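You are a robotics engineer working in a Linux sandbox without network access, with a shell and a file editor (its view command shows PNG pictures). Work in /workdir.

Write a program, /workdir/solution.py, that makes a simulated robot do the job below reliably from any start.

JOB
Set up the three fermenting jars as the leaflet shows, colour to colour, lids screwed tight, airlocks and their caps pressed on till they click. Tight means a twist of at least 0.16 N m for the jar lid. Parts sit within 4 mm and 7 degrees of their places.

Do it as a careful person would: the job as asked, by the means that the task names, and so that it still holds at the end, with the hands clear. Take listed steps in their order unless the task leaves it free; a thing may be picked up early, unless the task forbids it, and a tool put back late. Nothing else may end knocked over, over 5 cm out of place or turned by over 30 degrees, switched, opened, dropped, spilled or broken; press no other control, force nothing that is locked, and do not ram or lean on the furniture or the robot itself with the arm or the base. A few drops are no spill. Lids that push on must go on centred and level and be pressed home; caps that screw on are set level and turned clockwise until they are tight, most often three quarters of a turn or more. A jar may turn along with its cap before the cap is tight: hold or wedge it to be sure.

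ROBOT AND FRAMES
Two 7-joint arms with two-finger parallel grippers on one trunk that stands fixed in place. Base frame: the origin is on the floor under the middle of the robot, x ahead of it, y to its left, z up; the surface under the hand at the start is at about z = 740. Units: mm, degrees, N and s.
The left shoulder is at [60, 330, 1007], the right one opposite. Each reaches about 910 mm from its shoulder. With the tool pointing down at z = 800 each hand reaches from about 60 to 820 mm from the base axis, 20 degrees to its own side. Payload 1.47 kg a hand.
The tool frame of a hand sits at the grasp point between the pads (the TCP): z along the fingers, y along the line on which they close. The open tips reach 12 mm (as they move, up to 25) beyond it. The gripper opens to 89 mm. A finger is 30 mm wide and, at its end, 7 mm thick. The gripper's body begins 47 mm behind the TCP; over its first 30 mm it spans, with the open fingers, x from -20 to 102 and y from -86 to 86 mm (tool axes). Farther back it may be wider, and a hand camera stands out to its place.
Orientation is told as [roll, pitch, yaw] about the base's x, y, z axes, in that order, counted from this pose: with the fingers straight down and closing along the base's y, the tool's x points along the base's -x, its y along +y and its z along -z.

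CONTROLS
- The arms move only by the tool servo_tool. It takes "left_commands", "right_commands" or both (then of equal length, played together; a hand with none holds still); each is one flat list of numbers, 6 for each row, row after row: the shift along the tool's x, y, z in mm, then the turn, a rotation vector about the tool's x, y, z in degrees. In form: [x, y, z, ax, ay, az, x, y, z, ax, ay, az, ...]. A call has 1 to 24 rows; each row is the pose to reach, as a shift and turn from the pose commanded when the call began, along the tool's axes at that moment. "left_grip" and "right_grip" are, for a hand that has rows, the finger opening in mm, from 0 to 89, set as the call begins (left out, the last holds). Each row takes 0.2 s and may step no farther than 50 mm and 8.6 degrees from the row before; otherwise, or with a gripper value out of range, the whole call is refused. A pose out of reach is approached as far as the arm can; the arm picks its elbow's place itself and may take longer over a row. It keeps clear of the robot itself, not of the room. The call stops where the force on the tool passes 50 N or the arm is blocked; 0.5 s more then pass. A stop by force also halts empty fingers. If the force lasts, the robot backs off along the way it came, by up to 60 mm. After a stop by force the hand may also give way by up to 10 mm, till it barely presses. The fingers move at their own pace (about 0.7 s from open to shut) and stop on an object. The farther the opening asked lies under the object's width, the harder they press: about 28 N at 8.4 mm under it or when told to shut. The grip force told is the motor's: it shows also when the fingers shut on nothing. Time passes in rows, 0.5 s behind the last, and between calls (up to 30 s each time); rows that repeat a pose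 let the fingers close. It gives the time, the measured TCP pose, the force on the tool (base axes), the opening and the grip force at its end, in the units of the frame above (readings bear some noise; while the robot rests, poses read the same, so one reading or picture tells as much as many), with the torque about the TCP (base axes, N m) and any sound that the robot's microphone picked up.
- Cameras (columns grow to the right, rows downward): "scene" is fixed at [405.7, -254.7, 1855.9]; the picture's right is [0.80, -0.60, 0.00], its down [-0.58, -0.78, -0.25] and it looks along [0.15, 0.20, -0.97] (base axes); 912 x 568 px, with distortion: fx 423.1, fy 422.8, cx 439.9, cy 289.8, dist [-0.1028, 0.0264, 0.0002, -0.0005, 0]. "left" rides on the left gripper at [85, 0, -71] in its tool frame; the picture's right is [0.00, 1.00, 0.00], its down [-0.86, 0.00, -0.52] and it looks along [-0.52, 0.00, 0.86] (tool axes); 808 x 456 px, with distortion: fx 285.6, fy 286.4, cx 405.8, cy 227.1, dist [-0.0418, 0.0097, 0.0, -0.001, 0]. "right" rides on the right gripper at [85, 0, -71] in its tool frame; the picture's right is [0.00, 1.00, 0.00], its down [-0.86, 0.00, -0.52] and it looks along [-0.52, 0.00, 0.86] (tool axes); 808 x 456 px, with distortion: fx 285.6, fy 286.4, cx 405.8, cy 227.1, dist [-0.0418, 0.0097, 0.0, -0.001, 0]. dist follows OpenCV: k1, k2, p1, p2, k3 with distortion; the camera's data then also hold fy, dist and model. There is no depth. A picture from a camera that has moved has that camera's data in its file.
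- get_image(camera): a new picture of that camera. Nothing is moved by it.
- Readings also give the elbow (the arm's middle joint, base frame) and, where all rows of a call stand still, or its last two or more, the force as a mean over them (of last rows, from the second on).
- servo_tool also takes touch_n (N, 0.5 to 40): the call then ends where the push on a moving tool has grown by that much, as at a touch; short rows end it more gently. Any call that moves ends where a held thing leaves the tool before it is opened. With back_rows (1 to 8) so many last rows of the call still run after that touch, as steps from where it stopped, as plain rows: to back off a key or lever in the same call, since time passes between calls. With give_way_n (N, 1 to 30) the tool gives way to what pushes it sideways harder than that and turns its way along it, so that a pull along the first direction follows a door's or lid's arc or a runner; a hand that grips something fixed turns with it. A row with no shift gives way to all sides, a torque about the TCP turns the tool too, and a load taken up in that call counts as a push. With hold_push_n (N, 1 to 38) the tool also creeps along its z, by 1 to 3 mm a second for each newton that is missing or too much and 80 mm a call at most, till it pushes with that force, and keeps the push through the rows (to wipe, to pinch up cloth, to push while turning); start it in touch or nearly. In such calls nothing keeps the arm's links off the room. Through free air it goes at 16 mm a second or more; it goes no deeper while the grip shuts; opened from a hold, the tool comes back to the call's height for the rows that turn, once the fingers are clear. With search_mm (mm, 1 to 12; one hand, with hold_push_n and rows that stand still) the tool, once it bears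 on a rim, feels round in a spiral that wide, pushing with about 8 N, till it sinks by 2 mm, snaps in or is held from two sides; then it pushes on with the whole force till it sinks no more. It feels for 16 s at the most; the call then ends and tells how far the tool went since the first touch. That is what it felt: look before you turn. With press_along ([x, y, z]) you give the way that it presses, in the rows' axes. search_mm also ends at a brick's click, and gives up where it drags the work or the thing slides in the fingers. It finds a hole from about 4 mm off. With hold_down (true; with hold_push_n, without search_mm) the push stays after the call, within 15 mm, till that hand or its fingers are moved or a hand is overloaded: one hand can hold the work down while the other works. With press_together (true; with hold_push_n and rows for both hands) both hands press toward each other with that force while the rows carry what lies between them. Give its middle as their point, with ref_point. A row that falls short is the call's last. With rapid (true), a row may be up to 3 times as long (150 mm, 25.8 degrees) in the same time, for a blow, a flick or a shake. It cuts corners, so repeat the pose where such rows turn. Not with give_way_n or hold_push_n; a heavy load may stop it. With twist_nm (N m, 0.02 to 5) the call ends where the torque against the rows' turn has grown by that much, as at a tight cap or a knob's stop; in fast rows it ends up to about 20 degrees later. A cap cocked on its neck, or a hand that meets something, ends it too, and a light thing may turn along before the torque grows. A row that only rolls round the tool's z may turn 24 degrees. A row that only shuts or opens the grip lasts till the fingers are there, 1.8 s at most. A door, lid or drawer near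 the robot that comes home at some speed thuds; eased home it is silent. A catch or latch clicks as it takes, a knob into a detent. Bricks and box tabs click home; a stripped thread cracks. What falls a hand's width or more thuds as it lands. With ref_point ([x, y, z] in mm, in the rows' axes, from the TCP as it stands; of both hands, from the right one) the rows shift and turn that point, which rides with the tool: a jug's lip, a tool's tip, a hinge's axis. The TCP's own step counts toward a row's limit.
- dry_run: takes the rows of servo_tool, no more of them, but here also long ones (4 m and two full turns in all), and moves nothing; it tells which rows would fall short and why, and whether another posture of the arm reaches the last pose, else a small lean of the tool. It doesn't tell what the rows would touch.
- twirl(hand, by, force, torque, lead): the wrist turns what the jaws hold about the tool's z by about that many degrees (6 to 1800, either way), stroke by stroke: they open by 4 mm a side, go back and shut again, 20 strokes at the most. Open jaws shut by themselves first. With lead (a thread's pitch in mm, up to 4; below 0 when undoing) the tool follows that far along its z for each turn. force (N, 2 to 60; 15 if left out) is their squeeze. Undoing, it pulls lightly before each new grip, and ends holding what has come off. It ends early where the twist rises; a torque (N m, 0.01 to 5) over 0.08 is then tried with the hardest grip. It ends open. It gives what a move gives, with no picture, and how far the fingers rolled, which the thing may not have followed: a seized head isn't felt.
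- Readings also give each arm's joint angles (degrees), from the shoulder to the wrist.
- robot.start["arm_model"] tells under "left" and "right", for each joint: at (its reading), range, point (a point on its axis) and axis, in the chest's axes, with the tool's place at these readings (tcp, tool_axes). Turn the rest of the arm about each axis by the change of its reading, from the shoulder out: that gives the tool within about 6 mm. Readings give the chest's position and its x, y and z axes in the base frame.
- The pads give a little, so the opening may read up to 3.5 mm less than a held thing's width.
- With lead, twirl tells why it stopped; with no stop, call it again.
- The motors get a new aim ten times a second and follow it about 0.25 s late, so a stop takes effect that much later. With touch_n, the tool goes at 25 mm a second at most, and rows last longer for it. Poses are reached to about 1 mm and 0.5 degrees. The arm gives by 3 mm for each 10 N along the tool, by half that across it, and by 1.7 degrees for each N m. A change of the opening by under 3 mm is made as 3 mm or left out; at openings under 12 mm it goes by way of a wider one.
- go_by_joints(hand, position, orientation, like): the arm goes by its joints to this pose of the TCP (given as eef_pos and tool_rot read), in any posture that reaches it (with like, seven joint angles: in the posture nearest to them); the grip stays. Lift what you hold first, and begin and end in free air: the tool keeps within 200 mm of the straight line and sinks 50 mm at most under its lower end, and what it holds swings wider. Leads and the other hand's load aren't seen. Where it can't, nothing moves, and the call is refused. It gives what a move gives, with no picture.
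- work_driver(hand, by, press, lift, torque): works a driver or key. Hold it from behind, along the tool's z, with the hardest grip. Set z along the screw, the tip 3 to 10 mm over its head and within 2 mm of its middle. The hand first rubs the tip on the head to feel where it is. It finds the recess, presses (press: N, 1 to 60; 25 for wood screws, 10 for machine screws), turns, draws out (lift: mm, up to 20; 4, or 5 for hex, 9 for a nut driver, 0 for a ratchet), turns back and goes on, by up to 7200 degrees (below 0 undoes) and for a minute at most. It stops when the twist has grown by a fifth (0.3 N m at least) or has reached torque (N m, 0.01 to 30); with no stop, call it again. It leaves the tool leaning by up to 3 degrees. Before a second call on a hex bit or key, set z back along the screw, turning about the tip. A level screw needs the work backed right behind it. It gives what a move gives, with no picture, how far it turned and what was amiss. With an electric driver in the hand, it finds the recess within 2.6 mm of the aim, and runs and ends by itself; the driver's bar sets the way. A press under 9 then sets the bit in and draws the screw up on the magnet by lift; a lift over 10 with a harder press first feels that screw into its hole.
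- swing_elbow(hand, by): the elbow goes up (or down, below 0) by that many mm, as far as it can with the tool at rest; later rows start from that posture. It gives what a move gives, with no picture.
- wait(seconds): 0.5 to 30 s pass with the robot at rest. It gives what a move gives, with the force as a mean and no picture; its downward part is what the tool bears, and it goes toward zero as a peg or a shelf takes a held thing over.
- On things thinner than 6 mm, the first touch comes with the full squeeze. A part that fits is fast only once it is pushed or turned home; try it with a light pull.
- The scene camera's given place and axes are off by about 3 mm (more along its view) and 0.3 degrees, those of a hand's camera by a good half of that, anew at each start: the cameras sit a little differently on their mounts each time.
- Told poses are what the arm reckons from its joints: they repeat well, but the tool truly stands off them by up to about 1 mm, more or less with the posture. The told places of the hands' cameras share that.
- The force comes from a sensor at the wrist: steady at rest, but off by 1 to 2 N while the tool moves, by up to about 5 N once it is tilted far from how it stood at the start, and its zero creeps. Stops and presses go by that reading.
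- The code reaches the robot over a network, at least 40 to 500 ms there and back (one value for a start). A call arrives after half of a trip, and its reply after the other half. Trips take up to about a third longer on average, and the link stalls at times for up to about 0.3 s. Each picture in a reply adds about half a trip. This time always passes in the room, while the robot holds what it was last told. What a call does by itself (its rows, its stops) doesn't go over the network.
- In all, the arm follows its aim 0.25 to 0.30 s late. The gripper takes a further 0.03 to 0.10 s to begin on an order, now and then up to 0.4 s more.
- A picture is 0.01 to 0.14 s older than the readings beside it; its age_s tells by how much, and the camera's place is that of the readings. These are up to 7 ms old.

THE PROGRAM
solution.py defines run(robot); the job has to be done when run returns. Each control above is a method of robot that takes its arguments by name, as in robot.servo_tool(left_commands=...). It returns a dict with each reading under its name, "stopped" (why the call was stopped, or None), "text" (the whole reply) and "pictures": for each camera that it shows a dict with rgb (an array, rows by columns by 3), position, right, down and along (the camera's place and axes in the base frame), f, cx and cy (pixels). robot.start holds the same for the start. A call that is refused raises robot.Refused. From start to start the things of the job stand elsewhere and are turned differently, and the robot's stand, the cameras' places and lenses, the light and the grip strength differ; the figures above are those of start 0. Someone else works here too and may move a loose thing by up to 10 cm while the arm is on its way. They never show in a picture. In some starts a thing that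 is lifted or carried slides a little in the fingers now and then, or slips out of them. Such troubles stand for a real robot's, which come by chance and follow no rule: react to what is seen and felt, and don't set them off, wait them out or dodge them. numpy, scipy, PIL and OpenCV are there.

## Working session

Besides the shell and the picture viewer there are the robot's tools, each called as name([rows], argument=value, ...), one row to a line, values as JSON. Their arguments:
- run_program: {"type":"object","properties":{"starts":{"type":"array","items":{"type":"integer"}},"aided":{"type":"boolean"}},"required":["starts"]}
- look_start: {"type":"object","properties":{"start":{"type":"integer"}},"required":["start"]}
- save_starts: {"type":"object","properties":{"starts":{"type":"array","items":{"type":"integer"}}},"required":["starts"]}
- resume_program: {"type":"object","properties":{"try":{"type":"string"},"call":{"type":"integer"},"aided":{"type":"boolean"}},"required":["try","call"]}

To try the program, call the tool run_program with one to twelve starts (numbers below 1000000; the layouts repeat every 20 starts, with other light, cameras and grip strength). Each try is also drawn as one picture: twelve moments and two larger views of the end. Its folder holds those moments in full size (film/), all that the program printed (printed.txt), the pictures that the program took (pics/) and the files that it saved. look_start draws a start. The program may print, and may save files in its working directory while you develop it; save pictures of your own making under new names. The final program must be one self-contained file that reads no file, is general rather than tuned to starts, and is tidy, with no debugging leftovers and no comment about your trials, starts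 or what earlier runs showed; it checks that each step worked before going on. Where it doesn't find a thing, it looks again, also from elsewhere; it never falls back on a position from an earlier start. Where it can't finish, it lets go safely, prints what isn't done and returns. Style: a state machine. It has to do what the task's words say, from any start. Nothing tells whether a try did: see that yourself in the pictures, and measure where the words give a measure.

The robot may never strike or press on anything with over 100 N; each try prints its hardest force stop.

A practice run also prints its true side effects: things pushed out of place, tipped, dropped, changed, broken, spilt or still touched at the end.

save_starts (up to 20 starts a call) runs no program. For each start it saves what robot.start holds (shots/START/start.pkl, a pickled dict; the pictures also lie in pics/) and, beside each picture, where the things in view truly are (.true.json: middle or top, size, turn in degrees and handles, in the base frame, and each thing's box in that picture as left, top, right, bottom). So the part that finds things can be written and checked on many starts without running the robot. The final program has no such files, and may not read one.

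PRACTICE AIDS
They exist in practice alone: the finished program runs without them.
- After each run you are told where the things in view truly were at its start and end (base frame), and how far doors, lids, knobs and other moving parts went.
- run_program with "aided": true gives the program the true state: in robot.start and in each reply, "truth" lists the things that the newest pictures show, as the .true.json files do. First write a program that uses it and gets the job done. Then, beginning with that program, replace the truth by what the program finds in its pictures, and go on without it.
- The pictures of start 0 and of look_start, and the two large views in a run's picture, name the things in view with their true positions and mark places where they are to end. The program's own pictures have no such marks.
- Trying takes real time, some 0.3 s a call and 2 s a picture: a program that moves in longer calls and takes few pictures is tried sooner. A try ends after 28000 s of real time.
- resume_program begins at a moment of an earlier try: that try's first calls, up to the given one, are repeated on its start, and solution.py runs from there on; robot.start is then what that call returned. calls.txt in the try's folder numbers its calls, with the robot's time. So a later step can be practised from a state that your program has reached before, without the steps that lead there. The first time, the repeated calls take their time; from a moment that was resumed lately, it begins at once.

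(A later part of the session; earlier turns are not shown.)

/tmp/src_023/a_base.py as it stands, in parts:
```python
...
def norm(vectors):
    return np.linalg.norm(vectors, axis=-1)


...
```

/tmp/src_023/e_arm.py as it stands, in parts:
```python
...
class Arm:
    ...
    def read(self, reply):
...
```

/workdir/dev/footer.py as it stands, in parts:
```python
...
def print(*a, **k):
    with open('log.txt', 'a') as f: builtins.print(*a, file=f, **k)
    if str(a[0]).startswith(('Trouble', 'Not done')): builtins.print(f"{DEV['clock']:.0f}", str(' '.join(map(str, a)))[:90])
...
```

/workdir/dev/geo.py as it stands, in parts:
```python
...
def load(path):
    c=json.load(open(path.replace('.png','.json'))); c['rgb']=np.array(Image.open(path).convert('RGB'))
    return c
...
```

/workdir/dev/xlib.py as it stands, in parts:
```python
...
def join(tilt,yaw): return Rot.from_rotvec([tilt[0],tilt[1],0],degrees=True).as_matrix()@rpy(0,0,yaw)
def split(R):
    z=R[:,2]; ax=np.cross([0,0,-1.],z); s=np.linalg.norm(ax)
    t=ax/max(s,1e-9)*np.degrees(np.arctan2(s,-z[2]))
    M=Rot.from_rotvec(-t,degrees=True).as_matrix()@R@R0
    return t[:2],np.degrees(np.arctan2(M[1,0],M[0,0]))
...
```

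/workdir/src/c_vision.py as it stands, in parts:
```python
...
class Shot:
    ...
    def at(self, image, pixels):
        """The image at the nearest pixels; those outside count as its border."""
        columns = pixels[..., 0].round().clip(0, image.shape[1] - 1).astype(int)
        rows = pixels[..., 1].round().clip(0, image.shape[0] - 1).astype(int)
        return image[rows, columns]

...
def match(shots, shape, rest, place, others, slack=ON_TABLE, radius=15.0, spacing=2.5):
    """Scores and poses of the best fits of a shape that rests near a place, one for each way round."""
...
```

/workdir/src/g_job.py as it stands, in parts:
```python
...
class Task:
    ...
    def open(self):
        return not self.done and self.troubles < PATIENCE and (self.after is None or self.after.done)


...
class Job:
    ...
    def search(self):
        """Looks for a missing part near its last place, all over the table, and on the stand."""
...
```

run_program(starts=[201,204,205,207,208,210,212,218,216,213,209,200])

```text
start 201: the program ran to its end; ended at 888 s after 361 calls; force stops 0; side effects: none; picture: runs/024_start201/film.png
truly, at the start (base frame, mm): jar stand middle [590.0, -100.0, 755.0], turned -90.0 degrees; cabbage jar middle [861.0, 293.0, 778.0], turned -110.0 degrees; pickling weight middle [743.0, 131.0, 752.0], turned -48.0 degrees; airlock bell middle [805.0, -324.0, 755.0], turned 45.0 degrees; beetroot jar middle [718.0, 305.0, 778.0], turned -52.0 degrees; pickling weight middle [487.0, -19.0, 752.0], turned 151.0 degrees; airlock bell middle [783.0, -495.0, 755.0], turned 142.0 degrees; carrot jar middle [429.0, 80.0, 778.0], turned -157.0 degrees; pickling weight middle [658.0, 145.0, 752.0], turned -124.0 degrees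; airlock bell middle [825.0, -505.0, 755.0], turned -137.0 degrees; wooden tamper middle [607.0, -430.0, 799.0], turned 144.0 degrees; date slate middle [492.0, -92.0, 770.0], turned -74.0 degrees; jar lid middle [528.0, 209.0, 751.0], turned -76.0 degrees; airlock cup middle [406.0, -284.0, 757.0], turned -105.0 degrees; airlock cap middle [502.0, -531.0, 746.0], turned 172.0 degrees; jar lid middle [724.0, -63.0, 751.0], turned -49.0 degrees
truly, at the end (base frame, mm): jar stand middle [590.0, -100.0, 755.0], turned -90.0 degrees; cabbage jar middle [596.0, -24.0, 790.0], turned 180.0 degrees; pickling weight middle [595.0, -178.0, 812.0], turned -116.0 degrees; beetroot jar middle [596.0, -99.0, 790.0], turned -180.0 degrees; pickling weight middle [594.0, -25.0, 812.0], turned 116.0 degrees; carrot jar middle [596.0, -176.0, 790.0], turned -89.0 degrees; pickling weight middle [596.0, -100.0, 812.0], turned -154.0 degrees; wooden tamper middle [596.0, -237.0, 811.0], turned 77.0 degrees; date slate middle [596.0, 39.0, 782.0], turned -90.0 degrees; airlock cup middle [596.0, -24.0, 865.0], turned -60.0 degrees; jar lid middle [596.0, -99.0, 828.0], turned -31.0 degrees; airlock cup middle [596.0, -99.0, 865.0], turned 164.0 degrees; airlock cap middle [596.0, -99.0, 898.0], turned -13.0 degrees; jar lid middle [596.0, -176.0, 827.0], turned 83.0 degrees; airlock cup middle [596.0, -176.0, 865.0], turned -68.0 degrees; airlock cap middle [596.0, -176.0, 898.0], turned 150.0 degrees

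start 204: the program ran to its end; ended at 883 s after 361 calls; force stops 0; side effects: none; picture: runs/024_start204/film.png
truly, at the start (base frame, mm): jar stand middle [521.0, 27.0, 755.0], turned 4.0 degrees; cabbage jar middle [593.0, 169.0, 778.0], turned 70.0 degrees; pickling weight middle [510.0, 158.0, 752.0], turned -56.0 degrees; airlock bell middle [566.0, -504.0, 755.0], turned -63.0 degrees; beetroot jar middle [764.0, 389.0, 778.0], turned 143.0 degrees; pickling weight middle [606.0, 278.0, 752.0], turned -79.0 degrees; airlock bell middle [589.0, -226.0, 755.0], turned 153.0 degrees; carrot jar middle [662.0, 436.0, 778.0], turned 146.0 degrees; pickling weight middle [796.0, 190.0, 752.0], turned -166.0 degrees; airlock bell middle [774.0, -60.0, 755.0], turned -162.0 degrees; wooden tamper middle [624.0, -289.0, 799.0], turned -63.0 degrees; date slate middle [730.0, 191.0, 770.0], turned 125.0 degrees; jar lid middle [450.0, 375.0, 751.0], turned -114.0 degrees; airlock cup middle [626.0, -90.0, 757.0], turned 129.0 degrees; airlock cap middle [470.0, -307.0, 746.0], turned -44.0 degrees; jar lid middle [521.0, 254.0, 751.0], turned 90.0 degrees
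truly, at the end (base frame, mm): jar stand middle [521.0, 26.0, 755.0], turned 3.0 degrees; cabbage jar middle [446.0, 27.0, 790.0], turned 94.0 degrees; pickling weight middle [520.0, 32.0, 812.0], turned -67.0 degrees; beetroot jar middle [522.0, 31.0, 790.0], turned -177.0 degrees; pickling weight middle [599.0, 35.0, 812.0], turned -103.0 degrees; carrot jar middle [597.0, 36.0, 790.0], turned -175.0 degrees; pickling weight middle [446.0, 24.0, 812.0], turned 84.0 degrees; wooden tamper middle [657.0, 39.0, 811.0], turned -127.0 degrees; date slate middle [384.0, 22.0, 782.0], turned -177.0 degrees; jar lid middle [446.0, 27.0, 827.0], turned 116.0 degrees; airlock cup middle [446.0, 27.0, 865.0], turned -85.0 degrees; airlock cap middle [446.0, 27.0, 898.0], turned 13.0 degrees; jar lid middle [522.0, 31.0, 828.0], turned -17.0 degrees; airlock cup middle [522.0, 31.0, 865.0], turned -88.0 degrees; airlock cap middle [522.0, 31.0, 898.0], turned -140.0 degrees; jar lid middle [597.0, 36.0, 827.0], turned -115.0 degrees

start 205: the program ran to its end; ended at 886 s after 366 calls; force stops 0; side effects: none; picture: runs/024_start205/film.png
truly, at the start (base frame, mm): jar stand middle [579.0, -193.0, 755.0], turned -92.0 degrees; cabbage jar middle [667.0, 85.0, 778.0], turned -118.0 degrees; pickling weight middle [466.0, 95.0, 752.0], turned 117.0 degrees; airlock bell middle [708.0, -74.0, 755.0], turned 18.0 degrees; beetroot jar middle [660.0, 346.0, 778.0], turned -85.0 degrees; pickling weight middle [476.0, -20.0, 752.0], turned 78.0 degrees; airlock bell middle [643.0, -563.0, 755.0], turned -162.0 degrees; carrot jar middle [865.0, 225.0, 778.0], turned -133.0 degrees; pickling weight middle [418.0, 211.0, 752.0], turned -29.0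 degrees; airlock bell middle [471.0, -464.0, 755.0], turned -93.0 degrees; wooden tamper middle [672.0, -128.0, 799.0], turned -96.0 degrees; date slate middle [791.0, -375.0, 770.0], turned -44.0 degrees; jar lid middle [706.0, 212.0, 751.0], turned 168.0 degrees; airlock cup middle [507.0, -566.0, 757.0], turned -112.0 degrees; airlock cap middle [650.0, -634.0, 746.0], turned -133.0 degrees; jar lid middle [726.0, -5.0, 751.0], turned 163.0 degrees
truly, at the end (base frame, mm): jar stand middle [579.0, -193.0, 755.0], turned -94.0 degrees; cabbage jar middle [590.0, -117.0, 790.0], turned 176.0 degrees; pickling weight middle [587.0, -196.0, 812.0], turned 84.0 degrees; beetroot jar middle [584.0, -194.0, 790.0], turned -95.0 degrees; pickling weight middle [591.0, -115.0, 812.0], turned 48.0 degrees; carrot jar middle [578.0, -270.0, 790.0], turned 176.0 degrees; pickling weight middle [578.0, -271.0, 812.0], turned -85.0 degrees; wooden tamper middle [576.0, -330.0, 811.0], turned 170.0 degrees; date slate middle [593.0, -55.0, 782.0], turned -94.0 degrees; jar lid middle [590.0, -117.0, 827.0], turned 30.0 degrees; airlock cup middle [590.0, -117.0, 865.0], turned -56.0 degrees; airlock cap middle [590.0, -117.0, 898.0], turned -84.0 degrees; jar lid middle [584.0, -194.0, 827.0], turned 114.0 degrees; airlock cup middle [584.0, -194.0, 865.0], turned -65.0 degrees; airlock cap middle [584.0, -194.0, 898.0], turned -148.0 degrees; jar lid middle [578.0, -270.0, 827.0], turned -65.0 degrees

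start 207: the program ran to its end; ended at 923 s after 373 calls; force stops 0; side effects: none; picture: runs/024_start207/film.png
truly, at the start (base frame, mm): jar stand middle [507.0, -60.0, 755.0], turned -94.0 degrees; cabbage jar middle [538.0, 434.0, 778.0], turned -78.0 degrees; pickling weight middle [645.0, -96.0, 752.0], turned -77.0 degrees; airlock bell middle [565.0, -362.0, 755.0], turned -140.0 degrees; beetroot jar middle [598.0, 259.0, 778.0], turned 133.0 degrees; pickling weight middle [754.0, 303.0, 752.0], turned -55.0 degrees; airlock bell middle [594.0, -174.0, 755.0], turned -6.0 degrees; carrot jar middle [751.0, 199.0, 778.0], turned -79.0 degrees; pickling weight middle [368.0, 216.0, 752.0], turned -143.0 degrees; airlock bell middle [500.0, -451.0, 755.0], turned -147.0 degrees; wooden tamper middle [599.0, 133.0, 799.0], turned -90.0 degrees; date slate middle [787.0, -264.0, 770.0], turned 48.0 degrees; jar lid middle [722.0, 404.0, 751.0], turned -109.0 degrees; airlock cup middle [668.0, -301.0, 757.0], turned 91.0 degrees; airlock cap middle [805.0, -366.0, 746.0], turned 170.0 degrees; jar lid middle [739.0, 82.0, 751.0], turned -149.0 degrees
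truly, at the end (base frame, mm): jar stand middle [507.0, -60.0, 755.0], turned -95.0 degrees; cabbage jar middle [519.0, 15.0, 790.0], turned -94.0 degrees; pickling weight middle [517.0, 16.0, 812.0], turned -34.0 degrees; airlock bell middle [511.0, -60.0, 878.0], turned -113.0 degrees; beetroot jar middle [513.0, -60.0, 790.0], turned 85.0 degrees; pickling weight middle [512.0, -61.0, 812.0], turned -112.0 degrees; airlock bell middle [519.0, 16.0, 878.0], turned 28.0 degrees; carrot jar middle [506.0, -137.0, 790.0], turned 175.0 degrees; pickling weight middle [505.0, -137.0, 812.0], turned 168.0 degrees; wooden tamper middle [500.0, -195.0, 811.0], turned -72.0 degrees; date slate middle [524.0, 78.0, 782.0], turned -95.0 degrees; jar lid middle [519.0, 15.0, 828.0], turned 99.0 degrees; airlock cup middle [519.0, 15.0, 865.0], turned -59.0 degrees; airlock cap middle [519.0, 15.0, 898.0], turned -98.0 degrees; jar lid middle [513.0, -60.0, 828.0], turned 74.0 degrees; airlock cup middle [513.0, -60.0, 865.0], turned -41.0 degrees

start 208: the program ran to its end; ended at 1030 s after 413 calls; force stops 0; side effects: none; picture: runs/024_start208/film.png
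truly, at the start (base frame, mm): jar stand middle [533.0, -67.0, 755.0], turned -94.0 degrees; cabbage jar middle [738.0, -47.0, 778.0], turned 35.0 degrees; pickling weight middle [681.0, 57.0, 752.0], turned -29.0 degrees; airlock bell middle [744.0, -191.0, 755.0], turned -54.0 degrees; beetroot jar middle [610.0, 171.0, 778.0], turned -69.0 degrees; pickling weight middle [539.0, 278.0, 752.0], turned 57.0 degrees; airlock bell middle [745.0, -115.0, 755.0], turned 156.0 degrees; carrot jar middle [664.0, 447.0, 778.0], turned -20.0 degrees; pickling weight middle [470.0, 198.0, 752.0], turned -139.0 degrees; airlock bell middle [640.0, -392.0, 755.0], turned -151.0 degrees; wooden tamper middle [431.0, -169.0, 799.0], turned 116.0 degrees; date slate middle [737.0, 249.0, 770.0], turned -91.0 degrees; jar lid middle [625.0, 267.0, 751.0], turned -112.0 degrees; airlock cup middle [655.0, -170.0, 757.0], turned -81.0 degrees; airlock cap middle [841.0, -472.0, 746.0], turned -99.0 degrees; jar lid middle [876.0, 260.0, 751.0], turned 167.0 degrees
truly, at the end (base frame, mm): jar stand middle [534.0, -67.0, 755.0], turned -94.0 degrees; cabbage jar middle [544.0, 9.0, 790.0], turned 86.0 degrees; pickling weight middle [545.0, 11.0, 812.0], turned -33.0 degrees; beetroot jar middle [538.0, -68.0, 790.0], turned 176.0 degrees; pickling weight middle [539.0, -69.0, 812.0], turned 6.0 degrees; carrot jar middle [532.0, -144.0, 790.0], turned -94.0 degrees; pickling weight middle [531.0, -142.0, 812.0], turned 172.0 degrees; wooden tamper middle [528.0, -203.0, 811.0], turned 72.0 degrees; date slate middle [548.0, 70.0, 782.0], turned -94.0 degrees; jar lid middle [544.0, 9.0, 827.0], turned 79.0 degrees; airlock cup middle [544.0, 9.0, 865.0], turned -50.0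 degrees; airlock cap middle [544.0, 9.0, 898.0], turned -29.0 degrees; jar lid middle [538.0, -68.0, 827.0], turned -3.0 degrees; airlock cup middle [538.0, -68.0, 865.0], turned 33.0 degrees; airlock cap middle [538.0, -68.0, 898.0], turned -53.0 degrees; jar lid middle [532.0, -144.0, 828.0], turned 75.0 degrees
581 Trouble: the left arm did not get there (stopped in row 7 (left hand): the held thing left
700 Trouble: the fingers missed the orange airlock
704 Trouble: the orange airlock, or something beside it, has been moved

start 210: the program ran to its end; ended at 1065 s after 401 calls; force stops 0; side effects: none; picture: runs/024_start210/film.png
truly, at the start (base frame, mm): jar stand middle [598.0, 2.0, 755.0], turned -89.0 degrees; cabbage jar middle [794.0, 73.0, 778.0], turned 178.0 degrees; pickling weight middle [689.0, 201.0, 752.0], turned 97.0 degrees; airlock bell middle [652.0, -315.0, 755.0], turned 0.0 degrees; beetroot jar middle [548.0, 243.0, 778.0], turned -49.0 degrees; pickling weight middle [701.0, 71.0, 752.0], turned 164.0 degrees; airlock bell middle [515.0, -187.0, 755.0], turned 15.0 degrees; carrot jar middle [637.0, 460.0, 778.0], turned -129.0 degrees; pickling weight middle [676.0, 289.0, 752.0], turned -6.0 degrees; airlock bell middle [400.0, -214.0, 755.0], turned 91.0 degrees; wooden tamper middle [696.0, -23.0, 799.0], turned -76.0 degrees; date slate middle [391.0, 98.0, 770.0], turned 1.0 degrees; jar lid middle [809.0, 361.0, 751.0], turned -93.0 degrees; airlock cup middle [548.0, -437.0, 757.0], turned -169.0 degrees; airlock cap middle [389.0, -360.0, 746.0], turned -5.0 degrees; jar lid middle [497.0, 25.0, 751.0], turned -128.0 degrees
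truly, at the end (base frame, mm): jar stand middle [598.0, 2.0, 755.0], turned -90.0 degrees; cabbage jar middle [603.0, 78.0, 790.0], turned 90.0 degrees; pickling weight middle [602.0, -75.0, 812.0], turned 59.0 degrees; beetroot jar middle [603.0, 2.0, 790.0], turned -89.0 degrees; carrot jar middle [603.0, -73.0, 790.0], turned 90.0 degrees; wooden tamper middle [602.0, -135.0, 810.0], turned 7.0 degrees; date slate middle [603.0, 141.0, 782.0], turned 90.0 degrees; jar lid middle [603.0, 78.0, 827.0], turned 135.0 degrees; airlock cup middle [603.0, 78.0, 865.0], turned 50.0 degrees; airlock cap middle [603.0, 78.0, 898.0], turned -67.0 degrees; jar lid middle [603.0, 2.0, 827.0], turned -128.0 degrees; airlock cup middle [603.0, 2.0, 865.0], turned 53.0 degrees; airlock cap middle [603.0, 2.0, 898.0], turned 54.0 degrees; jar lid middle [603.0, -73.0, 828.0], turned 162.0 degrees; airlock cup middle [603.0, -73.0, 865.0], turned 68.0 degrees; airlock cap middle [603.0, -73.0, 898.0], turned -67.0 degrees
465 Trouble: the green lid, or something beside it, has been moved

start 212: the program ran to its end; ended at 876 s after 384 calls; force stops 0; side effects: none; picture: runs/024_start212/film.png
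truly, at the start (base frame, mm): jar stand middle [486.0, -72.0, 755.0], turned 6.0 degrees; cabbage jar middle [358.0, 143.0, 778.0], turned -133.0 degrees; pickling weight middle [705.0, 73.0, 752.0], turned -87.0 degrees; airlock bell middle [648.0, -186.0, 755.0], turned -75.0 degrees; beetroot jar middle [806.0, 151.0, 778.0], turned 133.0 degrees; pickling weight middle [557.0, 376.0, 752.0], turned -128.0 degrees; airlock bell middle [649.0, -384.0, 755.0], turned 25.0 degrees; carrot jar middle [487.0, 50.0, 778.0], turned -3.0 degrees; pickling weight middle [673.0, 175.0, 752.0], turned 110.0 degrees; airlock bell middle [879.0, -445.0, 755.0], turned 114.0 degrees; wooden tamper middle [700.0, -97.0, 799.0], turned -57.0 degrees; date slate middle [634.0, 51.0, 770.0], turned -107.0 degrees; jar lid middle [728.0, 326.0, 751.0], turned -73.0 degrees; airlock cup middle [560.0, -469.0, 757.0], turned 173.0 degrees; airlock cap middle [579.0, -627.0, 746.0], turned -45.0 degrees; jar lid middle [579.0, 231.0, 751.0], turned -129.0 degrees
truly, at the end (base frame, mm): jar stand middle [486.0, -72.0, 755.0], turned 4.0 degrees; cabbage jar middle [409.0, -72.0, 790.0], turned -86.0 degrees; pickling weight middle [407.0, -73.0, 812.0], turned -90.0 degrees; beetroot jar middle [486.0, -67.0, 790.0], turned -176.0 degrees; pickling weight middle [487.0, -70.0, 812.0], turned -164.0 degrees; carrot jar middle [562.0, -61.0, 790.0], turned 5.0 degrees; pickling weight middle [562.0, -59.0, 812.0], turned 91.0 degrees; wooden tamper middle [622.0, -57.0, 811.0], turned -75.0 degrees; date slate middle [347.0, -77.0, 782.0], turned 5.0 degrees; jar lid middle [409.0, -72.0, 827.0], turned 170.0 degrees; airlock cup middle [409.0, -72.0, 865.0], turned 141.0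 degrees; airlock cap middle [409.0, -72.0, 898.0], turned 19.0 degrees; jar lid middle [486.0, -67.0, 828.0], turned 127.0 degrees; airlock cup middle [486.0, -67.0, 865.0], turned -87.0 degrees; airlock cap middle [486.0, -67.0, 898.0], turned 149.0 degrees; jar lid middle [562.0, -61.0, 828.0], turned -147.0 degrees

start 218: the program ran to its end; ended at 911 s after 382 calls; force stops 0; side effects: none; picture: runs/024_start218/film.png
truly, at the start (base frame, mm): jar stand middle [569.0, 68.0, 755.0], turned -91.0 degrees; cabbage jar middle [638.0, 346.0, 778.0], turned 93.0 degrees; pickling weight middle [548.0, 566.0, 752.0], turned -101.0 degrees; airlock bell middle [479.0, 92.0, 755.0], turned -150.0 degrees; beetroot jar middle [707.0, 477.0, 778.0], turned -175.0 degrees; pickling weight middle [686.0, 266.0, 752.0], turned 35.0 degrees; airlock bell middle [560.0, -159.0, 755.0], turned 99.0 degrees; carrot jar middle [778.0, 91.0, 778.0], turned 114.0 degrees; pickling weight middle [914.0, 399.0, 752.0], turned -3.0 degrees; airlock bell middle [531.0, -283.0, 755.0], turned -43.0 degrees; wooden tamper middle [657.0, 84.0, 799.0], turned -15.0 degrees; date slate middle [661.0, 8.0, 770.0], turned -121.0 degrees; jar lid middle [426.0, 174.0, 751.0], turned 161.0 degrees; airlock cup middle [409.0, -31.0, 757.0], turned 105.0 degrees; airlock cap middle [619.0, -182.0, 746.0], turned -145.0 degrees; jar lid middle [723.0, 345.0, 751.0], turned 78.0 degrees
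truly, at the end (base frame, mm): jar stand middle [570.0, 68.0, 755.0], turned -92.0 degrees; cabbage jar middle [578.0, 143.0, 790.0], turned 88.0 degrees; beetroot jar middle [576.0, 67.0, 790.0], turned -2.0 degrees; carrot jar middle [573.0, -8.0, 790.0], turned -2.0 degrees; pickling weight middle [573.0, -9.0, 812.0], turned -91.0 degrees; wooden tamper middle [570.0, -69.0, 811.0], turned -100.0 degrees; date slate middle [579.0, 207.0, 782.0], turned -92.0 degrees; jar lid middle [578.0, 143.0, 828.0], turned 56.0 degrees; airlock cup middle [578.0, 143.0, 865.0], turned -71.0 degrees; airlock cap middle [578.0, 143.0, 898.0], turned -50.0 degrees; jar lid middle [576.0, 68.0, 828.0], turned -72.0 degrees; airlock cup middle [576.0, 68.0, 865.0], turned -62.0 degrees; airlock cap middle [576.0, 68.0, 898.0], turned 12.0 degrees; jar lid middle [573.0, -8.0, 828.0], turned 88.0 degrees; airlock cup middle [573.0, -8.0, 865.0], turned -62.0 degrees; airlock cap middle [573.0, -8.0, 898.0], turned -101.0 degrees

start 216: the program ran to its end; ended at 1359 s after 518 calls; force stops 0; side effects: none; picture: runs/024_start216/film.png
truly, at the start (base frame, mm): jar stand middle [578.0, -25.0, 755.0], turned -92.0 degrees; cabbage jar middle [781.0, 193.0, 778.0], turned 57.0 degrees; pickling weight middle [710.0, 340.0, 752.0], turned -134.0 degrees; airlock bell middle [585.0, -341.0, 755.0], turned 144.0 degrees; beetroot jar middle [597.0, 320.0, 778.0], turned -160.0 degrees; pickling weight middle [513.0, 432.0, 752.0], turned -50.0 degrees; airlock bell middle [812.0, -67.0, 755.0], turned -92.0 degrees; carrot jar middle [688.0, 256.0, 778.0], turned -159.0 degrees; pickling weight middle [448.0, 75.0, 752.0], turned 156.0 degrees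; airlock bell middle [478.0, -304.0, 755.0], turned 173.0 degrees; wooden tamper middle [595.0, 207.0, 799.0], turned 138.0 degrees; date slate middle [440.0, 255.0, 770.0], turned -14.0 degrees; jar lid middle [885.0, 378.0, 751.0], turned 122.0 degrees; airlock cup middle [706.0, -84.0, 757.0], turned -152.0 degrees; airlock cap middle [401.0, -350.0, 746.0], turned 173.0 degrees; jar lid middle [723.0, 94.0, 751.0], turned 96.0 degrees
truly, at the end (base frame, mm): jar stand middle [579.0, -25.0, 755.0], turned -92.0 degrees; cabbage jar middle [586.0, 50.0, 790.0], turned -2.0 degrees; pickling weight middle [587.0, 49.0, 812.0], turned -151.0 degrees; beetroot jar middle [584.0, -26.0, 790.0], turned 88.0 degrees; pickling weight middle [585.0, -28.0, 812.0], turned -82.0 degrees; airlock bell middle [812.0, -67.0, 755.0], turned -92.0 degrees; carrot jar middle [581.0, -100.0, 790.0], turned 89.0 degrees; pickling weight middle [578.0, -101.0, 812.0], turned 117.0 degrees; wooden tamper middle [578.0, -161.0, 811.0], turned -180.0 degrees; date slate middle [589.0, 112.0, 782.0], turned 88.0 degrees; jar lid middle [938.0, 432.0, 751.0], turned 123.0 degrees; airlock cup middle [706.0, -84.0, 757.0], turned -152.0 degrees; airlock cap middle [401.0, -350.0, 746.0], turned 173.0 degrees; jar lid middle [584.0, -26.0, 827.0], turned -35.0 degrees; airlock cup middle [584.0, -26.0, 865.0], turned -56.0 degrees; airlock cap middle [584.0, -26.0, 898.0], turned -138.0 degrees
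338 Trouble: the fingers missed the green lid
343 Trouble: the green lid, or something beside it, has been moved
364 Trouble: no hand gets at the green lid
390 Trouble: no hand gets at the green lid
575 Trouble: no hand gets at the green lid
599 Trouble: no hand gets at the green lid
624 Trouble: no hand gets at the green lid
649 Trouble: no hand gets at the green lid
674 Trouble: no hand gets at the green lid
699 Trouble: no hand gets at the green lid
724 Trouble: no hand gets at the green lid
748 Trouble: no hand gets at the green lid
773 Trouble: no hand gets at the green lid
798 Trouble: no hand gets at the green lid
825 Trouble: no hand gets at the green lid
850 Trouble: no hand gets at the green lid
1175 Trouble: no hand gets at the green lid
1201 Trouble: no hand gets at the green lid
1226 Trouble: no hand gets at the green lid
1251 Trouble: no hand gets at the green lid
1275 Trouble: no hand gets at the green lid
1300 Trouble: no hand gets at the green lid
1325 Trouble: no hand gets at the green lid
1349 Trouble: no hand gets at the green lid
1359 Not done: the green lid for the cabbage jar.
1359 Not done: the green airlock for the green lid.
1359 Not done: the bell for the green airlock.
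1359 Not done: the green cap for the green airlock.

start 213: the program ran to its end; ended at 890 s after 376 calls; force stops 0; side effects: none; picture: runs/024_start213/film.png
truly, at the start (base frame, mm): jar stand middle [517.0, -60.0, 755.0], turned -2.0 degrees; cabbage jar middle [567.0, 61.0, 778.0], turned -13.0 degrees; pickling weight middle [666.0, 52.0, 752.0], turned -172.0 degrees; airlock bell middle [604.0, -363.0, 755.0], turned 116.0 degrees; beetroot jar middle [702.0, 401.0, 778.0], turned 176.0 degrees; pickling weight middle [926.0, 237.0, 752.0], turned 82.0 degrees; airlock bell middle [796.0, -273.0, 755.0], turned 8.0 degrees; carrot jar middle [585.0, 265.0, 778.0], turned -72.0 degrees; pickling weight middle [427.0, 62.0, 752.0], turned 6.0 degrees; airlock bell middle [573.0, -155.0, 755.0], turned 148.0 degrees; wooden tamper middle [708.0, -233.0, 799.0], turned 33.0 degrees; date slate middle [510.0, -173.0, 770.0], turned 95.0 degrees; jar lid middle [342.0, 187.0, 751.0], turned -89.0 degrees; airlock cup middle [839.0, -449.0, 757.0], turned -39.0 degrees; airlock cap middle [492.0, -295.0, 746.0], turned 3.0 degrees; jar lid middle [459.0, 175.0, 751.0], turned -101.0 degrees
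truly, at the end (base frame, mm): jar stand middle [517.0, -60.0, 755.0], turned -3.0 degrees; cabbage jar middle [442.0, -51.0, 790.0], turned -3.0 degrees; pickling weight middle [594.0, -57.0, 812.0], turned -179.0 degrees; beetroot jar middle [518.0, -55.0, 790.0], turned 177.0 degrees; pickling weight middle [439.0, -52.0, 812.0], turned -12.0 degrees; carrot jar middle [594.0, -59.0, 790.0], turned -93.0 degrees; pickling weight middle [520.0, -53.0, 812.0], turned -8.0 degrees; wooden tamper middle [654.0, -62.0, 811.0], turned 23.0 degrees; date slate middle [380.0, -47.0, 782.0], turned -3.0 degrees; jar lid middle [442.0, -51.0, 828.0], turned -140.0 degrees; airlock cup middle [442.0, -51.0, 865.0], turned -93.0 degrees; airlock cap middle [442.0, -51.0, 898.0], turned 37.0 degrees; jar lid middle [518.0, -55.0, 827.0], turned 153.0 degrees; airlock cup middle [518.0, -55.0, 865.0], turned -97.0 degrees; airlock cap middle [518.0, -55.0, 898.0], turned 112.0 degrees; jar lid middle [594.0, -59.0, 828.0], turned -124.0 degrees
762 Trouble: the fingers missed the green cap
767 Trouble: the green cap, or something beside it, has been moved

start 209: the program ran to its end; ended at 903 s after 409 calls; force stops 0; side effects: none; picture: runs/024_start209/film.png
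truly, at the start (base frame, mm): jar stand middle [468.0, -25.0, 755.0], turned 0.0 degrees; cabbage jar middle [534.0, 293.0, 778.0], turned 144.0 degrees; pickling weight middle [795.0, 375.0, 752.0], turned -159.0 degrees; airlock bell middle [396.0, -206.0, 755.0], turned 42.0 degrees; beetroot jar middle [737.0, 110.0, 778.0], turned -70.0 degrees; pickling weight middle [642.0, 145.0, 752.0], turned 139.0 degrees; airlock bell middle [535.0, -247.0, 755.0], turned 105.0 degrees; carrot jar middle [894.0, 243.0, 778.0], turned -42.0 degrees; pickling weight middle [400.0, 350.0, 752.0], turned -27.0 degrees; airlock bell middle [519.0, -293.0, 755.0], turned -54.0 degrees; wooden tamper middle [794.0, -314.0, 799.0], turned -39.0 degrees; date slate middle [634.0, -294.0, 770.0], turned -21.0 degrees; jar lid middle [668.0, 434.0, 751.0], turned -34.0 degrees; airlock cup middle [514.0, -149.0, 757.0], turned 104.0 degrees; airlock cap middle [617.0, -462.0, 746.0], turned 22.0 degrees; jar lid middle [512.0, 94.0, 751.0], turned -105.0 degrees
truly, at the end (base frame, mm): jar stand middle [468.0, -25.0, 755.0], turned 0.0 degrees; cabbage jar middle [392.0, -19.0, 790.0], turned -180.0 degrees; pickling weight middle [390.0, -18.0, 812.0], turned 83.0 degrees; airlock bell middle [392.0, -19.0, 878.0], turned 61.0 degrees; beetroot jar middle [468.0, -20.0, 790.0], turned -90.0 degrees; pickling weight middle [542.0, -19.0, 812.0], turned 113.0 degrees; airlock bell middle [546.0, -19.0, 878.0], turned 68.0 degrees; carrot jar middle [545.0, -19.0, 790.0], turned -90.0 degrees; pickling weight middle [468.0, -18.0, 812.0], turned -70.0 degrees; airlock bell middle [467.0, -21.0, 878.0], turned -29.0 degrees; wooden tamper middle [605.0, -21.0, 811.0], turned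 96.0 degrees; date slate middle [331.0, -19.0, 782.0], turned 180.0 degrees; jar lid middle [392.0, -19.0, 827.0], turned -168.0 degrees; airlock cup middle [392.0, -19.0, 865.0], turned 164.0 degrees; airlock cap middle [392.0, -19.0, 898.0], turned 78.0 degrees; jar lid middle [468.0, -20.0, 827.0], turned 89.0 degrees
592 Trouble: the purple airlock does not go in

start 200: the program ran to its end; ended at 955 s after 411 calls; force stops 0; side effects: none; picture: runs/024_start200/film.png
truly, at the start (base frame, mm): jar stand middle [620.0, -50.0, 755.0], turned -99.0 degrees; cabbage jar middle [674.0, 202.0, 778.0], turned 33.0 degrees; pickling weight middle [445.0, 96.0, 752.0], turned 11.0 degrees; airlock bell middle [882.0, -367.0, 755.0], turned -69.0 degrees; beetroot jar middle [691.0, 446.0, 778.0], turned -64.0 degrees; pickling weight middle [430.0, -23.0, 752.0], turned 109.0 degrees; airlock bell middle [616.0, -413.0, 755.0], turned -128.0 degrees; carrot jar middle [758.0, -1.0, 778.0], turned -42.0 degrees; pickling weight middle [558.0, 293.0, 752.0], turned -50.0 degrees; airlock bell middle [664.0, -436.0, 755.0], turned 3.0 degrees; wooden tamper middle [753.0, -96.0, 799.0], turned -30.0 degrees; date slate middle [775.0, 145.0, 770.0], turned 38.0 degrees; jar lid middle [502.0, 183.0, 751.0], turned -68.0 degrees; airlock cup middle [462.0, -120.0, 757.0], turned 176.0 degrees; airlock cap middle [471.0, -298.0, 746.0], turned 0.0 degrees; jar lid middle [825.0, 307.0, 751.0], turned 68.0 degrees
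truly, at the end (base frame, mm): jar stand middle [620.0, -50.0, 755.0], turned -99.0 degrees; cabbage jar middle [638.0, 25.0, 790.0], turned 81.0 degrees; pickling weight middle [611.0, -127.0, 812.0], turned -30.0 degrees; beetroot jar middle [626.0, -51.0, 790.0], turned 171.0 degrees; carrot jar middle [614.0, -126.0, 790.0], turned -100.0 degrees; wooden tamper middle [603.0, -185.0, 811.0], turned 29.0 degrees; date slate middle [647.0, 85.0, 782.0], turned -99.0 degrees; jar lid middle [638.0, 25.0, 827.0], turned 148.0 degrees; airlock cup middle [638.0, 25.0, 865.0], turned -61.0 degrees; airlock cap middle [638.0, 25.0, 898.0], turned -16.0 degrees; jar lid middle [626.0, -51.0, 827.0], turned -98.0 degrees; airlock cup middle [626.0, -51.0, 865.0], turned -97.0 degrees; airlock cap middle [626.0, -51.0, 898.0], turned -17.0 degrees; jar lid middle [614.0, -126.0, 828.0], turned -62.0 degrees; airlock cup middle [614.0, -126.0, 865.0], turned -82.0 degrees; airlock cap middle [614.0, -126.0, 898.0], turned 3.0 degrees
153 Trouble: the left arm did not get there (stopped in row 5 (left hand): the held thing left
```

```bash
cd /workdir; diff -rq src /tmp/src_023; cp -r src /tmp/src_024; cmp solution.py runs/024_start216/solution.py && echo "solution.py = run 024"; grep -n "green lid" runs/024_start216/log.txt | head -24 | cut -c1-200
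```

```text
Files src/c_vision.py and /tmp/src_023/c_vision.py differ
Files src/d_world.py and /tmp/src_023/d_world.py differ
Files src/f_plan.py and /tmp/src_023/f_plan.py differ
Files src/g_job.py and /tmp/src_023/g_job.py differ
solution.py = run 024
5:      seek rack [ 726. -356.] 0.63; cabbage jar [779. 190.] 0.37; beetroot jar [597. 318.] 0.43; carrot jar -; weight [449.  74.] 0.71; weight [514. 430.] 0.65; weight [709. 339.] 0.52; green lid [8
93:== 322 cpu 25 green lid at [884.7 376.9 751.2] -> cabbage jar: left w 52 cost 1.8 leans [30, 30] psi [-4, -78]
94:      x36 measure green lid True 0.57 moved [-0.1  0.3  0. ] [0. 0. 0.]
97:Trouble: the fingers missed the green lid
99:== 341 cpu 25 green lid at [884.5 377.2 751.2] -> cabbage jar: left w 52 cost 1.8 leans [30, 30] psi [-4, -78]
100:      x37 measure green lid False 0.00 moved [0. 0. 0.] [0. 0. 0.]
101:      seek green lid [937. 430.] 0.50
102:Trouble: the green lid, or something beside it, has been moved
104:      seek green lid [937. 430.] 0.60
107:Trouble: no hand gets at the green lid
110:      seek green lid [937. 431.] 0.60
113:Trouble: no hand gets at the green lid
151:      seek green lid [937. 430.] 0.62
154:Trouble: no hand gets at the green lid
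156:      seek green lid [937. 431.] 0.61
159:Trouble: no hand gets at the green lid
161:      seek green lid [937. 430.] 0.61
164:Trouble: no hand gets at the green lid
166:      seek green lid [937. 430.] 0.61
169:Trouble: no hand gets at the green lid
171:      seek green lid [937. 430.] 0.61
174:Trouble: no hand gets at the green lid
176:      seek green lid [937. 430.] 0.62
179:Trouble: no hand gets at the green lid
```

View /workdir/runs/024_start216/film.png

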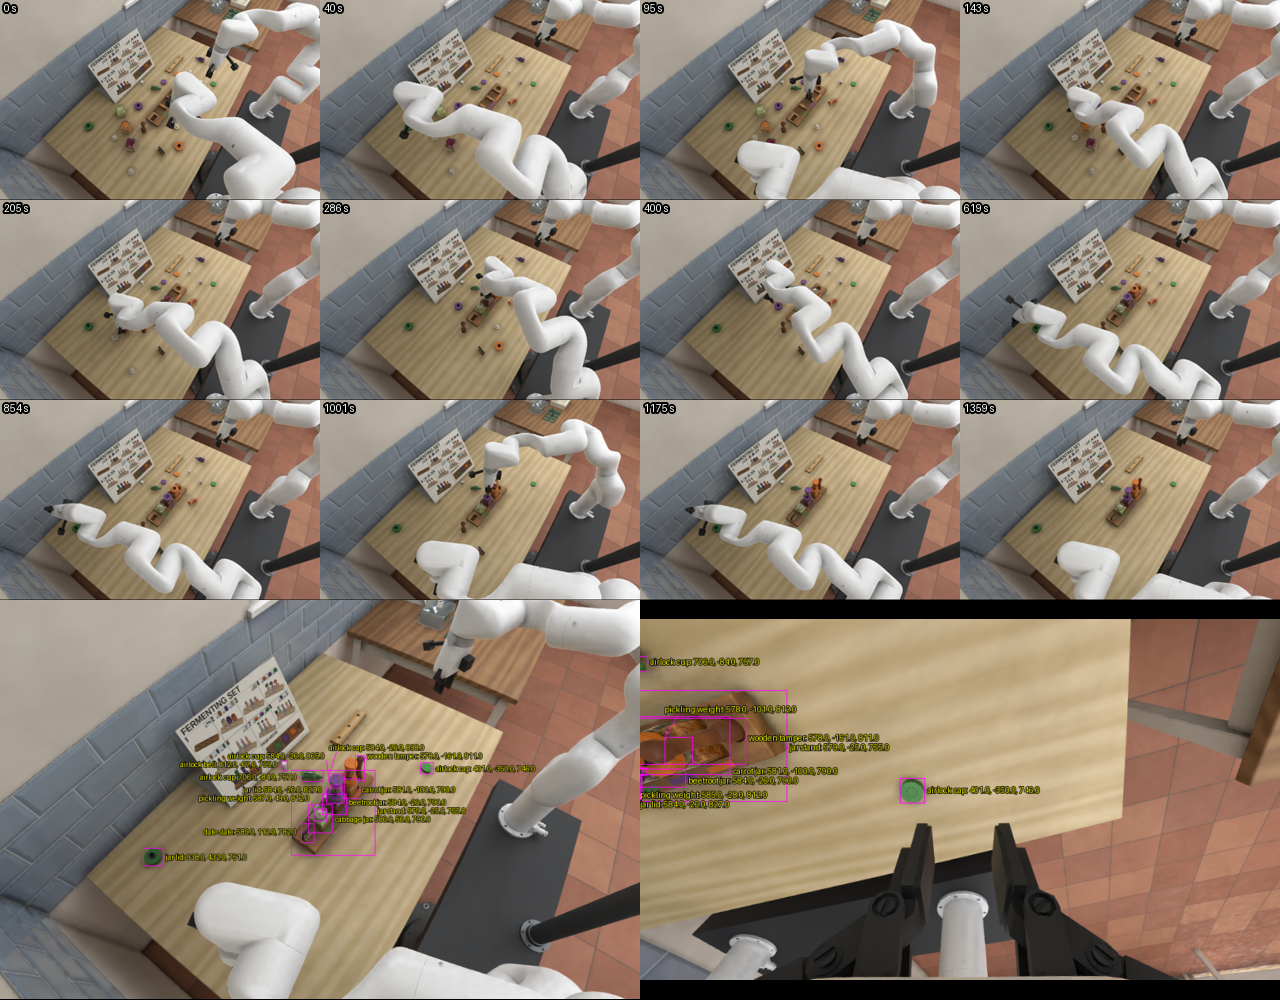

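```bash
cd /workdir; export OMP_NUM_THREADS=1; cat dev/replay.py | head -60; cat dev/vis.py | head -50; ls shots | tr '\n' ' '; ls shots/3 shots/3/pics; head -c 500 shots/3/pics/*scene.true.json
```

```text
exec(open('/workdir/dev/vis.py').read())
for f in ('e_arm','f_plan','g_job'): exec(compile(open(f'/workdir/src/{f}.py').read(),f,'exec'))
class R: pass
def rebuild(run,n):
    s=int(run.split('start')[1]); r=R(); r.start=pickle.load(open(f'/workdir/shots/{s%20}/start.pkl','rb'))
    shot,w,d=load_x(f'/workdir/runs/{run}/x{n:03d}')
    arms=[Arm(r,'left',w),Arm(r,'right',w)]; arm=arms[d['side']=='right']
    arm.at=arm.aim=d['at']; arm.opening=d['opening']
    if 'joints' in d: arm.joints=d['joints']
    if d['hold'] is not None: arm.load,arm.hold,arm.width=d['part'],d['hold'],d['opening']
    return shot,w,d,arms,arm
import sys,glob,pickle,json,time
sys.path.insert(0,'/workdir/dev')
for f in sorted(glob.glob('/workdir/src/[a-d]_*.py')): exec(compile(open(f).read(),f,'exec'))
from PIL import Image
np.set_printoptions(suppress=True,linewidth=170,precision=2)
def truth(s):
    seen={}
    for c in ('scene','left','right'):
        for t in json.load(open(f'/workdir/shots/{s%20}/pics/000_{c}.true.json'))['things']: seen[(t['name'],tuple(t['centre']))]=t
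    return list(seen.values())
def draw(shot,things,s=1,box=None,others=None):
    im=shot.picture['rgb'].copy()
    im[~shot.clear]=im[~shot.clear]//2+np.uint8([60,0,0])
    x0,y0,x1,y1=box or (0,0,808,456)
    im=cv2.resize(im[y0:y1,x0:x1],None,fx=s,fy=s,interpolation=cv2.INTER_CUBIC)
    for t in things:
        L=outline(shot,t.shape,t.pose,[o for o in (others or things) if o is not t])
        for p in L.pixels: cv2.circle(im,tuple((((p-(x0,y0)+0.5)*s-0.5)*16).round().astype(int)),12,(0,255,255),-1,cv2.LINE_AA,4)
    return im
def crop(shot,t,others,s=4,r=None):
    c=shot.project(t.middle); r=r or int(t.shape.size*286/norm(t.middle-shot.place)*1.3+4)
    x0,y0=int(max(0,c[0]-r)),int(max(0,c[1]-r))
    return draw(shot,[t],s,(x0,y0,min(808,x0+2*r),min(456,y0+2*r)),others)
def grid(ims,cols,out='/tmp/s.png'):
    h=max(i.shape[0] for i in ims); w=max(i.shape[1] for i in ims)
    W=np.zeros((h*((len(ims)+cols-1)//cols),w*cols,3),np.uint8)
    for k,i in enumerate(ims): W[k//cols*h:k//cols*h+i.shape[0],k%cols*w:k%cols*w+i.shape[1]]=i
    Image.fromarray(W).save(out)
def load_survey(s):
    d=pickle.load(open(sorted(glob.glob(f'/workdir/runs/01[01]_start{s}/shots.pkl'))[-1],'rb'))
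    cams={'left':Camera(),'right':Camera()}
    return [Shot(q['pic'],cams[q['side']],q['opening']) for q in d['shots'] if q['tag']!='start'],cams
def report(w,s):
    T=truth(s); out=[]
    for t in w.things:
        if t.pose is None: out.append(f'!!{t.name} MISSING'); continue
        c=t.middle; near=min(T,key=lambda q:norm(c[:2]-q['centre'][:2])); d=norm(c[:2]-near['centre'][:2])
        out.append(f"{t.name}:{getattr(t,'score',0):.2f}"+(f"/{d:.1f}" if d<25 else f"@{c[0]:.0f},{c[1]:.0f}"))
    for q in T:
        if min(norm(t.middle[:2]-q['centre'][:2]) for t in w.known())>4: out.append(f"!!unmatched {q['name']} {q['centre']}")
    print(s,' '.join(out))
def load_x(path):
    if not path.endswith('.pkl'): path=glob.glob(path+'*.pkl')[0]
    d=pickle.load(open(path,'rb'))
    p=dict(d['pic']); p['rgb']=cv2.imdecode(p['rgb'],1)
    cam=Camera(); cam.error=d['error']; cam.table_colours=list(d['colours'])
    shot=Shot(p,cam,d['opening'])
    w=World(); w.table=d['table']
    for t,f in zip(w.things,d['poses']): t.pose=f
    w.on_stand=[w.things[i] for i in d['on_stand']]
0 1 10 11 12 13 14 15 16 17 18 19 2 3 4 5 6 7 8 9 shots/3:
pics
start.pkl

shots/3/pics:
000_left.json
000_left.png
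000_left.true.json
000_right.json
000_right.png
000_right.true.json
000_scene.json
000_scene.png
000_scene.true.json
{"time_s": 0.0, "things": [{"name": "jar stand", "centre": [595.0, 102.0, 755.0], "size": [336.0, 90.0, 30.0], "yaw": -91.0, "tilt": 0, "foot_top_z": [740.0, 770.0], "box": [331, 234, 506, 314]}, {"name": "cabbage jar", "centre": [590.0, 363.0, 778.0], "size": [56.0, 56.0, 76.0], "yaw": 169.0, "tilt": 0, "foot_top_z": [740.0, 816.0]}, {"name": "pickling weight", "centre": [341.0, 147.0, 752.0], "size": [36.0, 36.0, 25.0], "yaw": 16.0, "tilt": 0, "foot_top_z": [740.0, 765.0], "box": [420, 397, 43
```

```bash
cd /workdir; python3 - <<'E'
import glob,re,json,pickle,numpy as np,collections
far=collections.defaultdict(list)
for s in range(20):
    seen={}
    for f in glob.glob(f'shots/{s}/pics/*.true.json'):
        T=json.load(open(f)); T=T if isinstance(T,list) else T.get('things',T)
        for t in T:
            c=t.get('centre') or t.get('middle')
            if c: seen[(t['name'],round(c[0]),round(c[1]))]=c
    for (n,_,_),c in seen.items():
        far[n.split()[-1]].append((round(np.hypot(c[0]-60,abs(c[1])-330)),round(c[0]),round(c[1])))
for n,v in far.items(): print(n,len(v),sorted(v)[-4:])
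print('moved')
mv=[]
for f in sorted(glob.glob('runs/0[12][0-9]_start*/log.txt')):
    L=open(f).read().split('\n'); at=None
    for i,l in enumerate(L):
        m=re.match(r'== \d+ cpu \d+ (.*?) at \[(.*?)\]',l)
        if m: at=(m.group(1),np.array(m.group(2).split(),float))
        if 'has been moved' in l and at:
            m=re.search(r'seek '+at[0]+r' \[(.*?)\]',' '.join(L[i-3:i]))
            if m:
                p=np.array(m.group(1).split(),float)
                r=lambda c: round(np.hypot(c[0]-60,abs(c[1])-330))
                mv.append((r(p),r(at[1]),round(np.linalg.norm(p-at[1][:2])),at[0],f.split('/')[1]))
for m in sorted(mv)[-8:]: print(m)
print(len(mv), collections.Counter(m[3].split()[-1] for m in mv), sorted(m[2] for m in mv))
E
```

```text
stand 20 [(624, 590, 0), (626, 620, -50), (630, 598, 2), (642, 645, 65)]
jar 60 [(792, 824, 123), (802, 861, 293), (812, 865, 225), (839, 894, 243)]
weight 60 [(842, 897, 235), (854, 910, 251), (857, 914, 399), (871, 926, 237)]
bell 60 [(803, 863, -345), (807, 852, -177), (823, 882, -367), (827, 879, -445)]
tamper 20 [(705, 699, 33), (706, 696, -23), (731, 753, -96), (734, 794, -314)]
slate 20 [(730, 787, -265), (732, 791, -375), (739, 775, 145), (783, 780, -23)]
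lid 40 [(765, 825, 307), (819, 876, 260), (826, 885, 378), (859, 917, 382)]
cup 20 [(626, 634, -580), (691, 706, -84), (702, 742, -162), (788, 839, -449)]
cap 20 [(746, 805, -366), (746, 806, -307), (794, 841, -472), (795, 855, -339)]
moved
(607, 574, 54, 'bell', '015_start14')
(607, 599, 10, 'weight', '022_start16')
(695, 626, 91, 'weight', '021_start41')
(698, 739, 59, 'weight', '021_start42')
(731, 750, 97, 'green lid', '024_start210')
(873, 543, 332, 'weight', '022_start15')
(877, 857, 99, 'weight', '019_start38')
(883, 826, 74, 'green lid', '024_start216')
118 Counter({'weight': 88, 'jar': 12, 'airlock': 10, 'lid': 6, 'bell': 1, 'cap': 1}) [1, 2, 2, 2, 2, 3, 3, 3, 4, 4, 4, 4, 5, 5, 5, 6, 6, 6, 7, 7, 7, 7, 7, 7, 7, 7, 7, 7, 7, 8, 8, 8, 8, 8, 8, 8, 8, 8, 8, 8, 8, 8, 9, 9, 9, 9, 9, 9, 9, 9, 9, 9, 10, 10, 10, 10, 10, 10, 10, 10, 10, 10, 11, 11, 11, 11, 11, 11, 11, 11, 12, 12, 12, 12, 12, 13, 13, 13, 14, 14, 14, 14, 15, 15, 16, 16, 17, 18, 18, 18, 19, 25, 28, 32, 50, 54, 59, 60, 67, 70, 74, 75, 78, 80, 80, 81, 81, 84, 85, 86, 86, 87, 91, 93, 95, 97, 99, 332]
```

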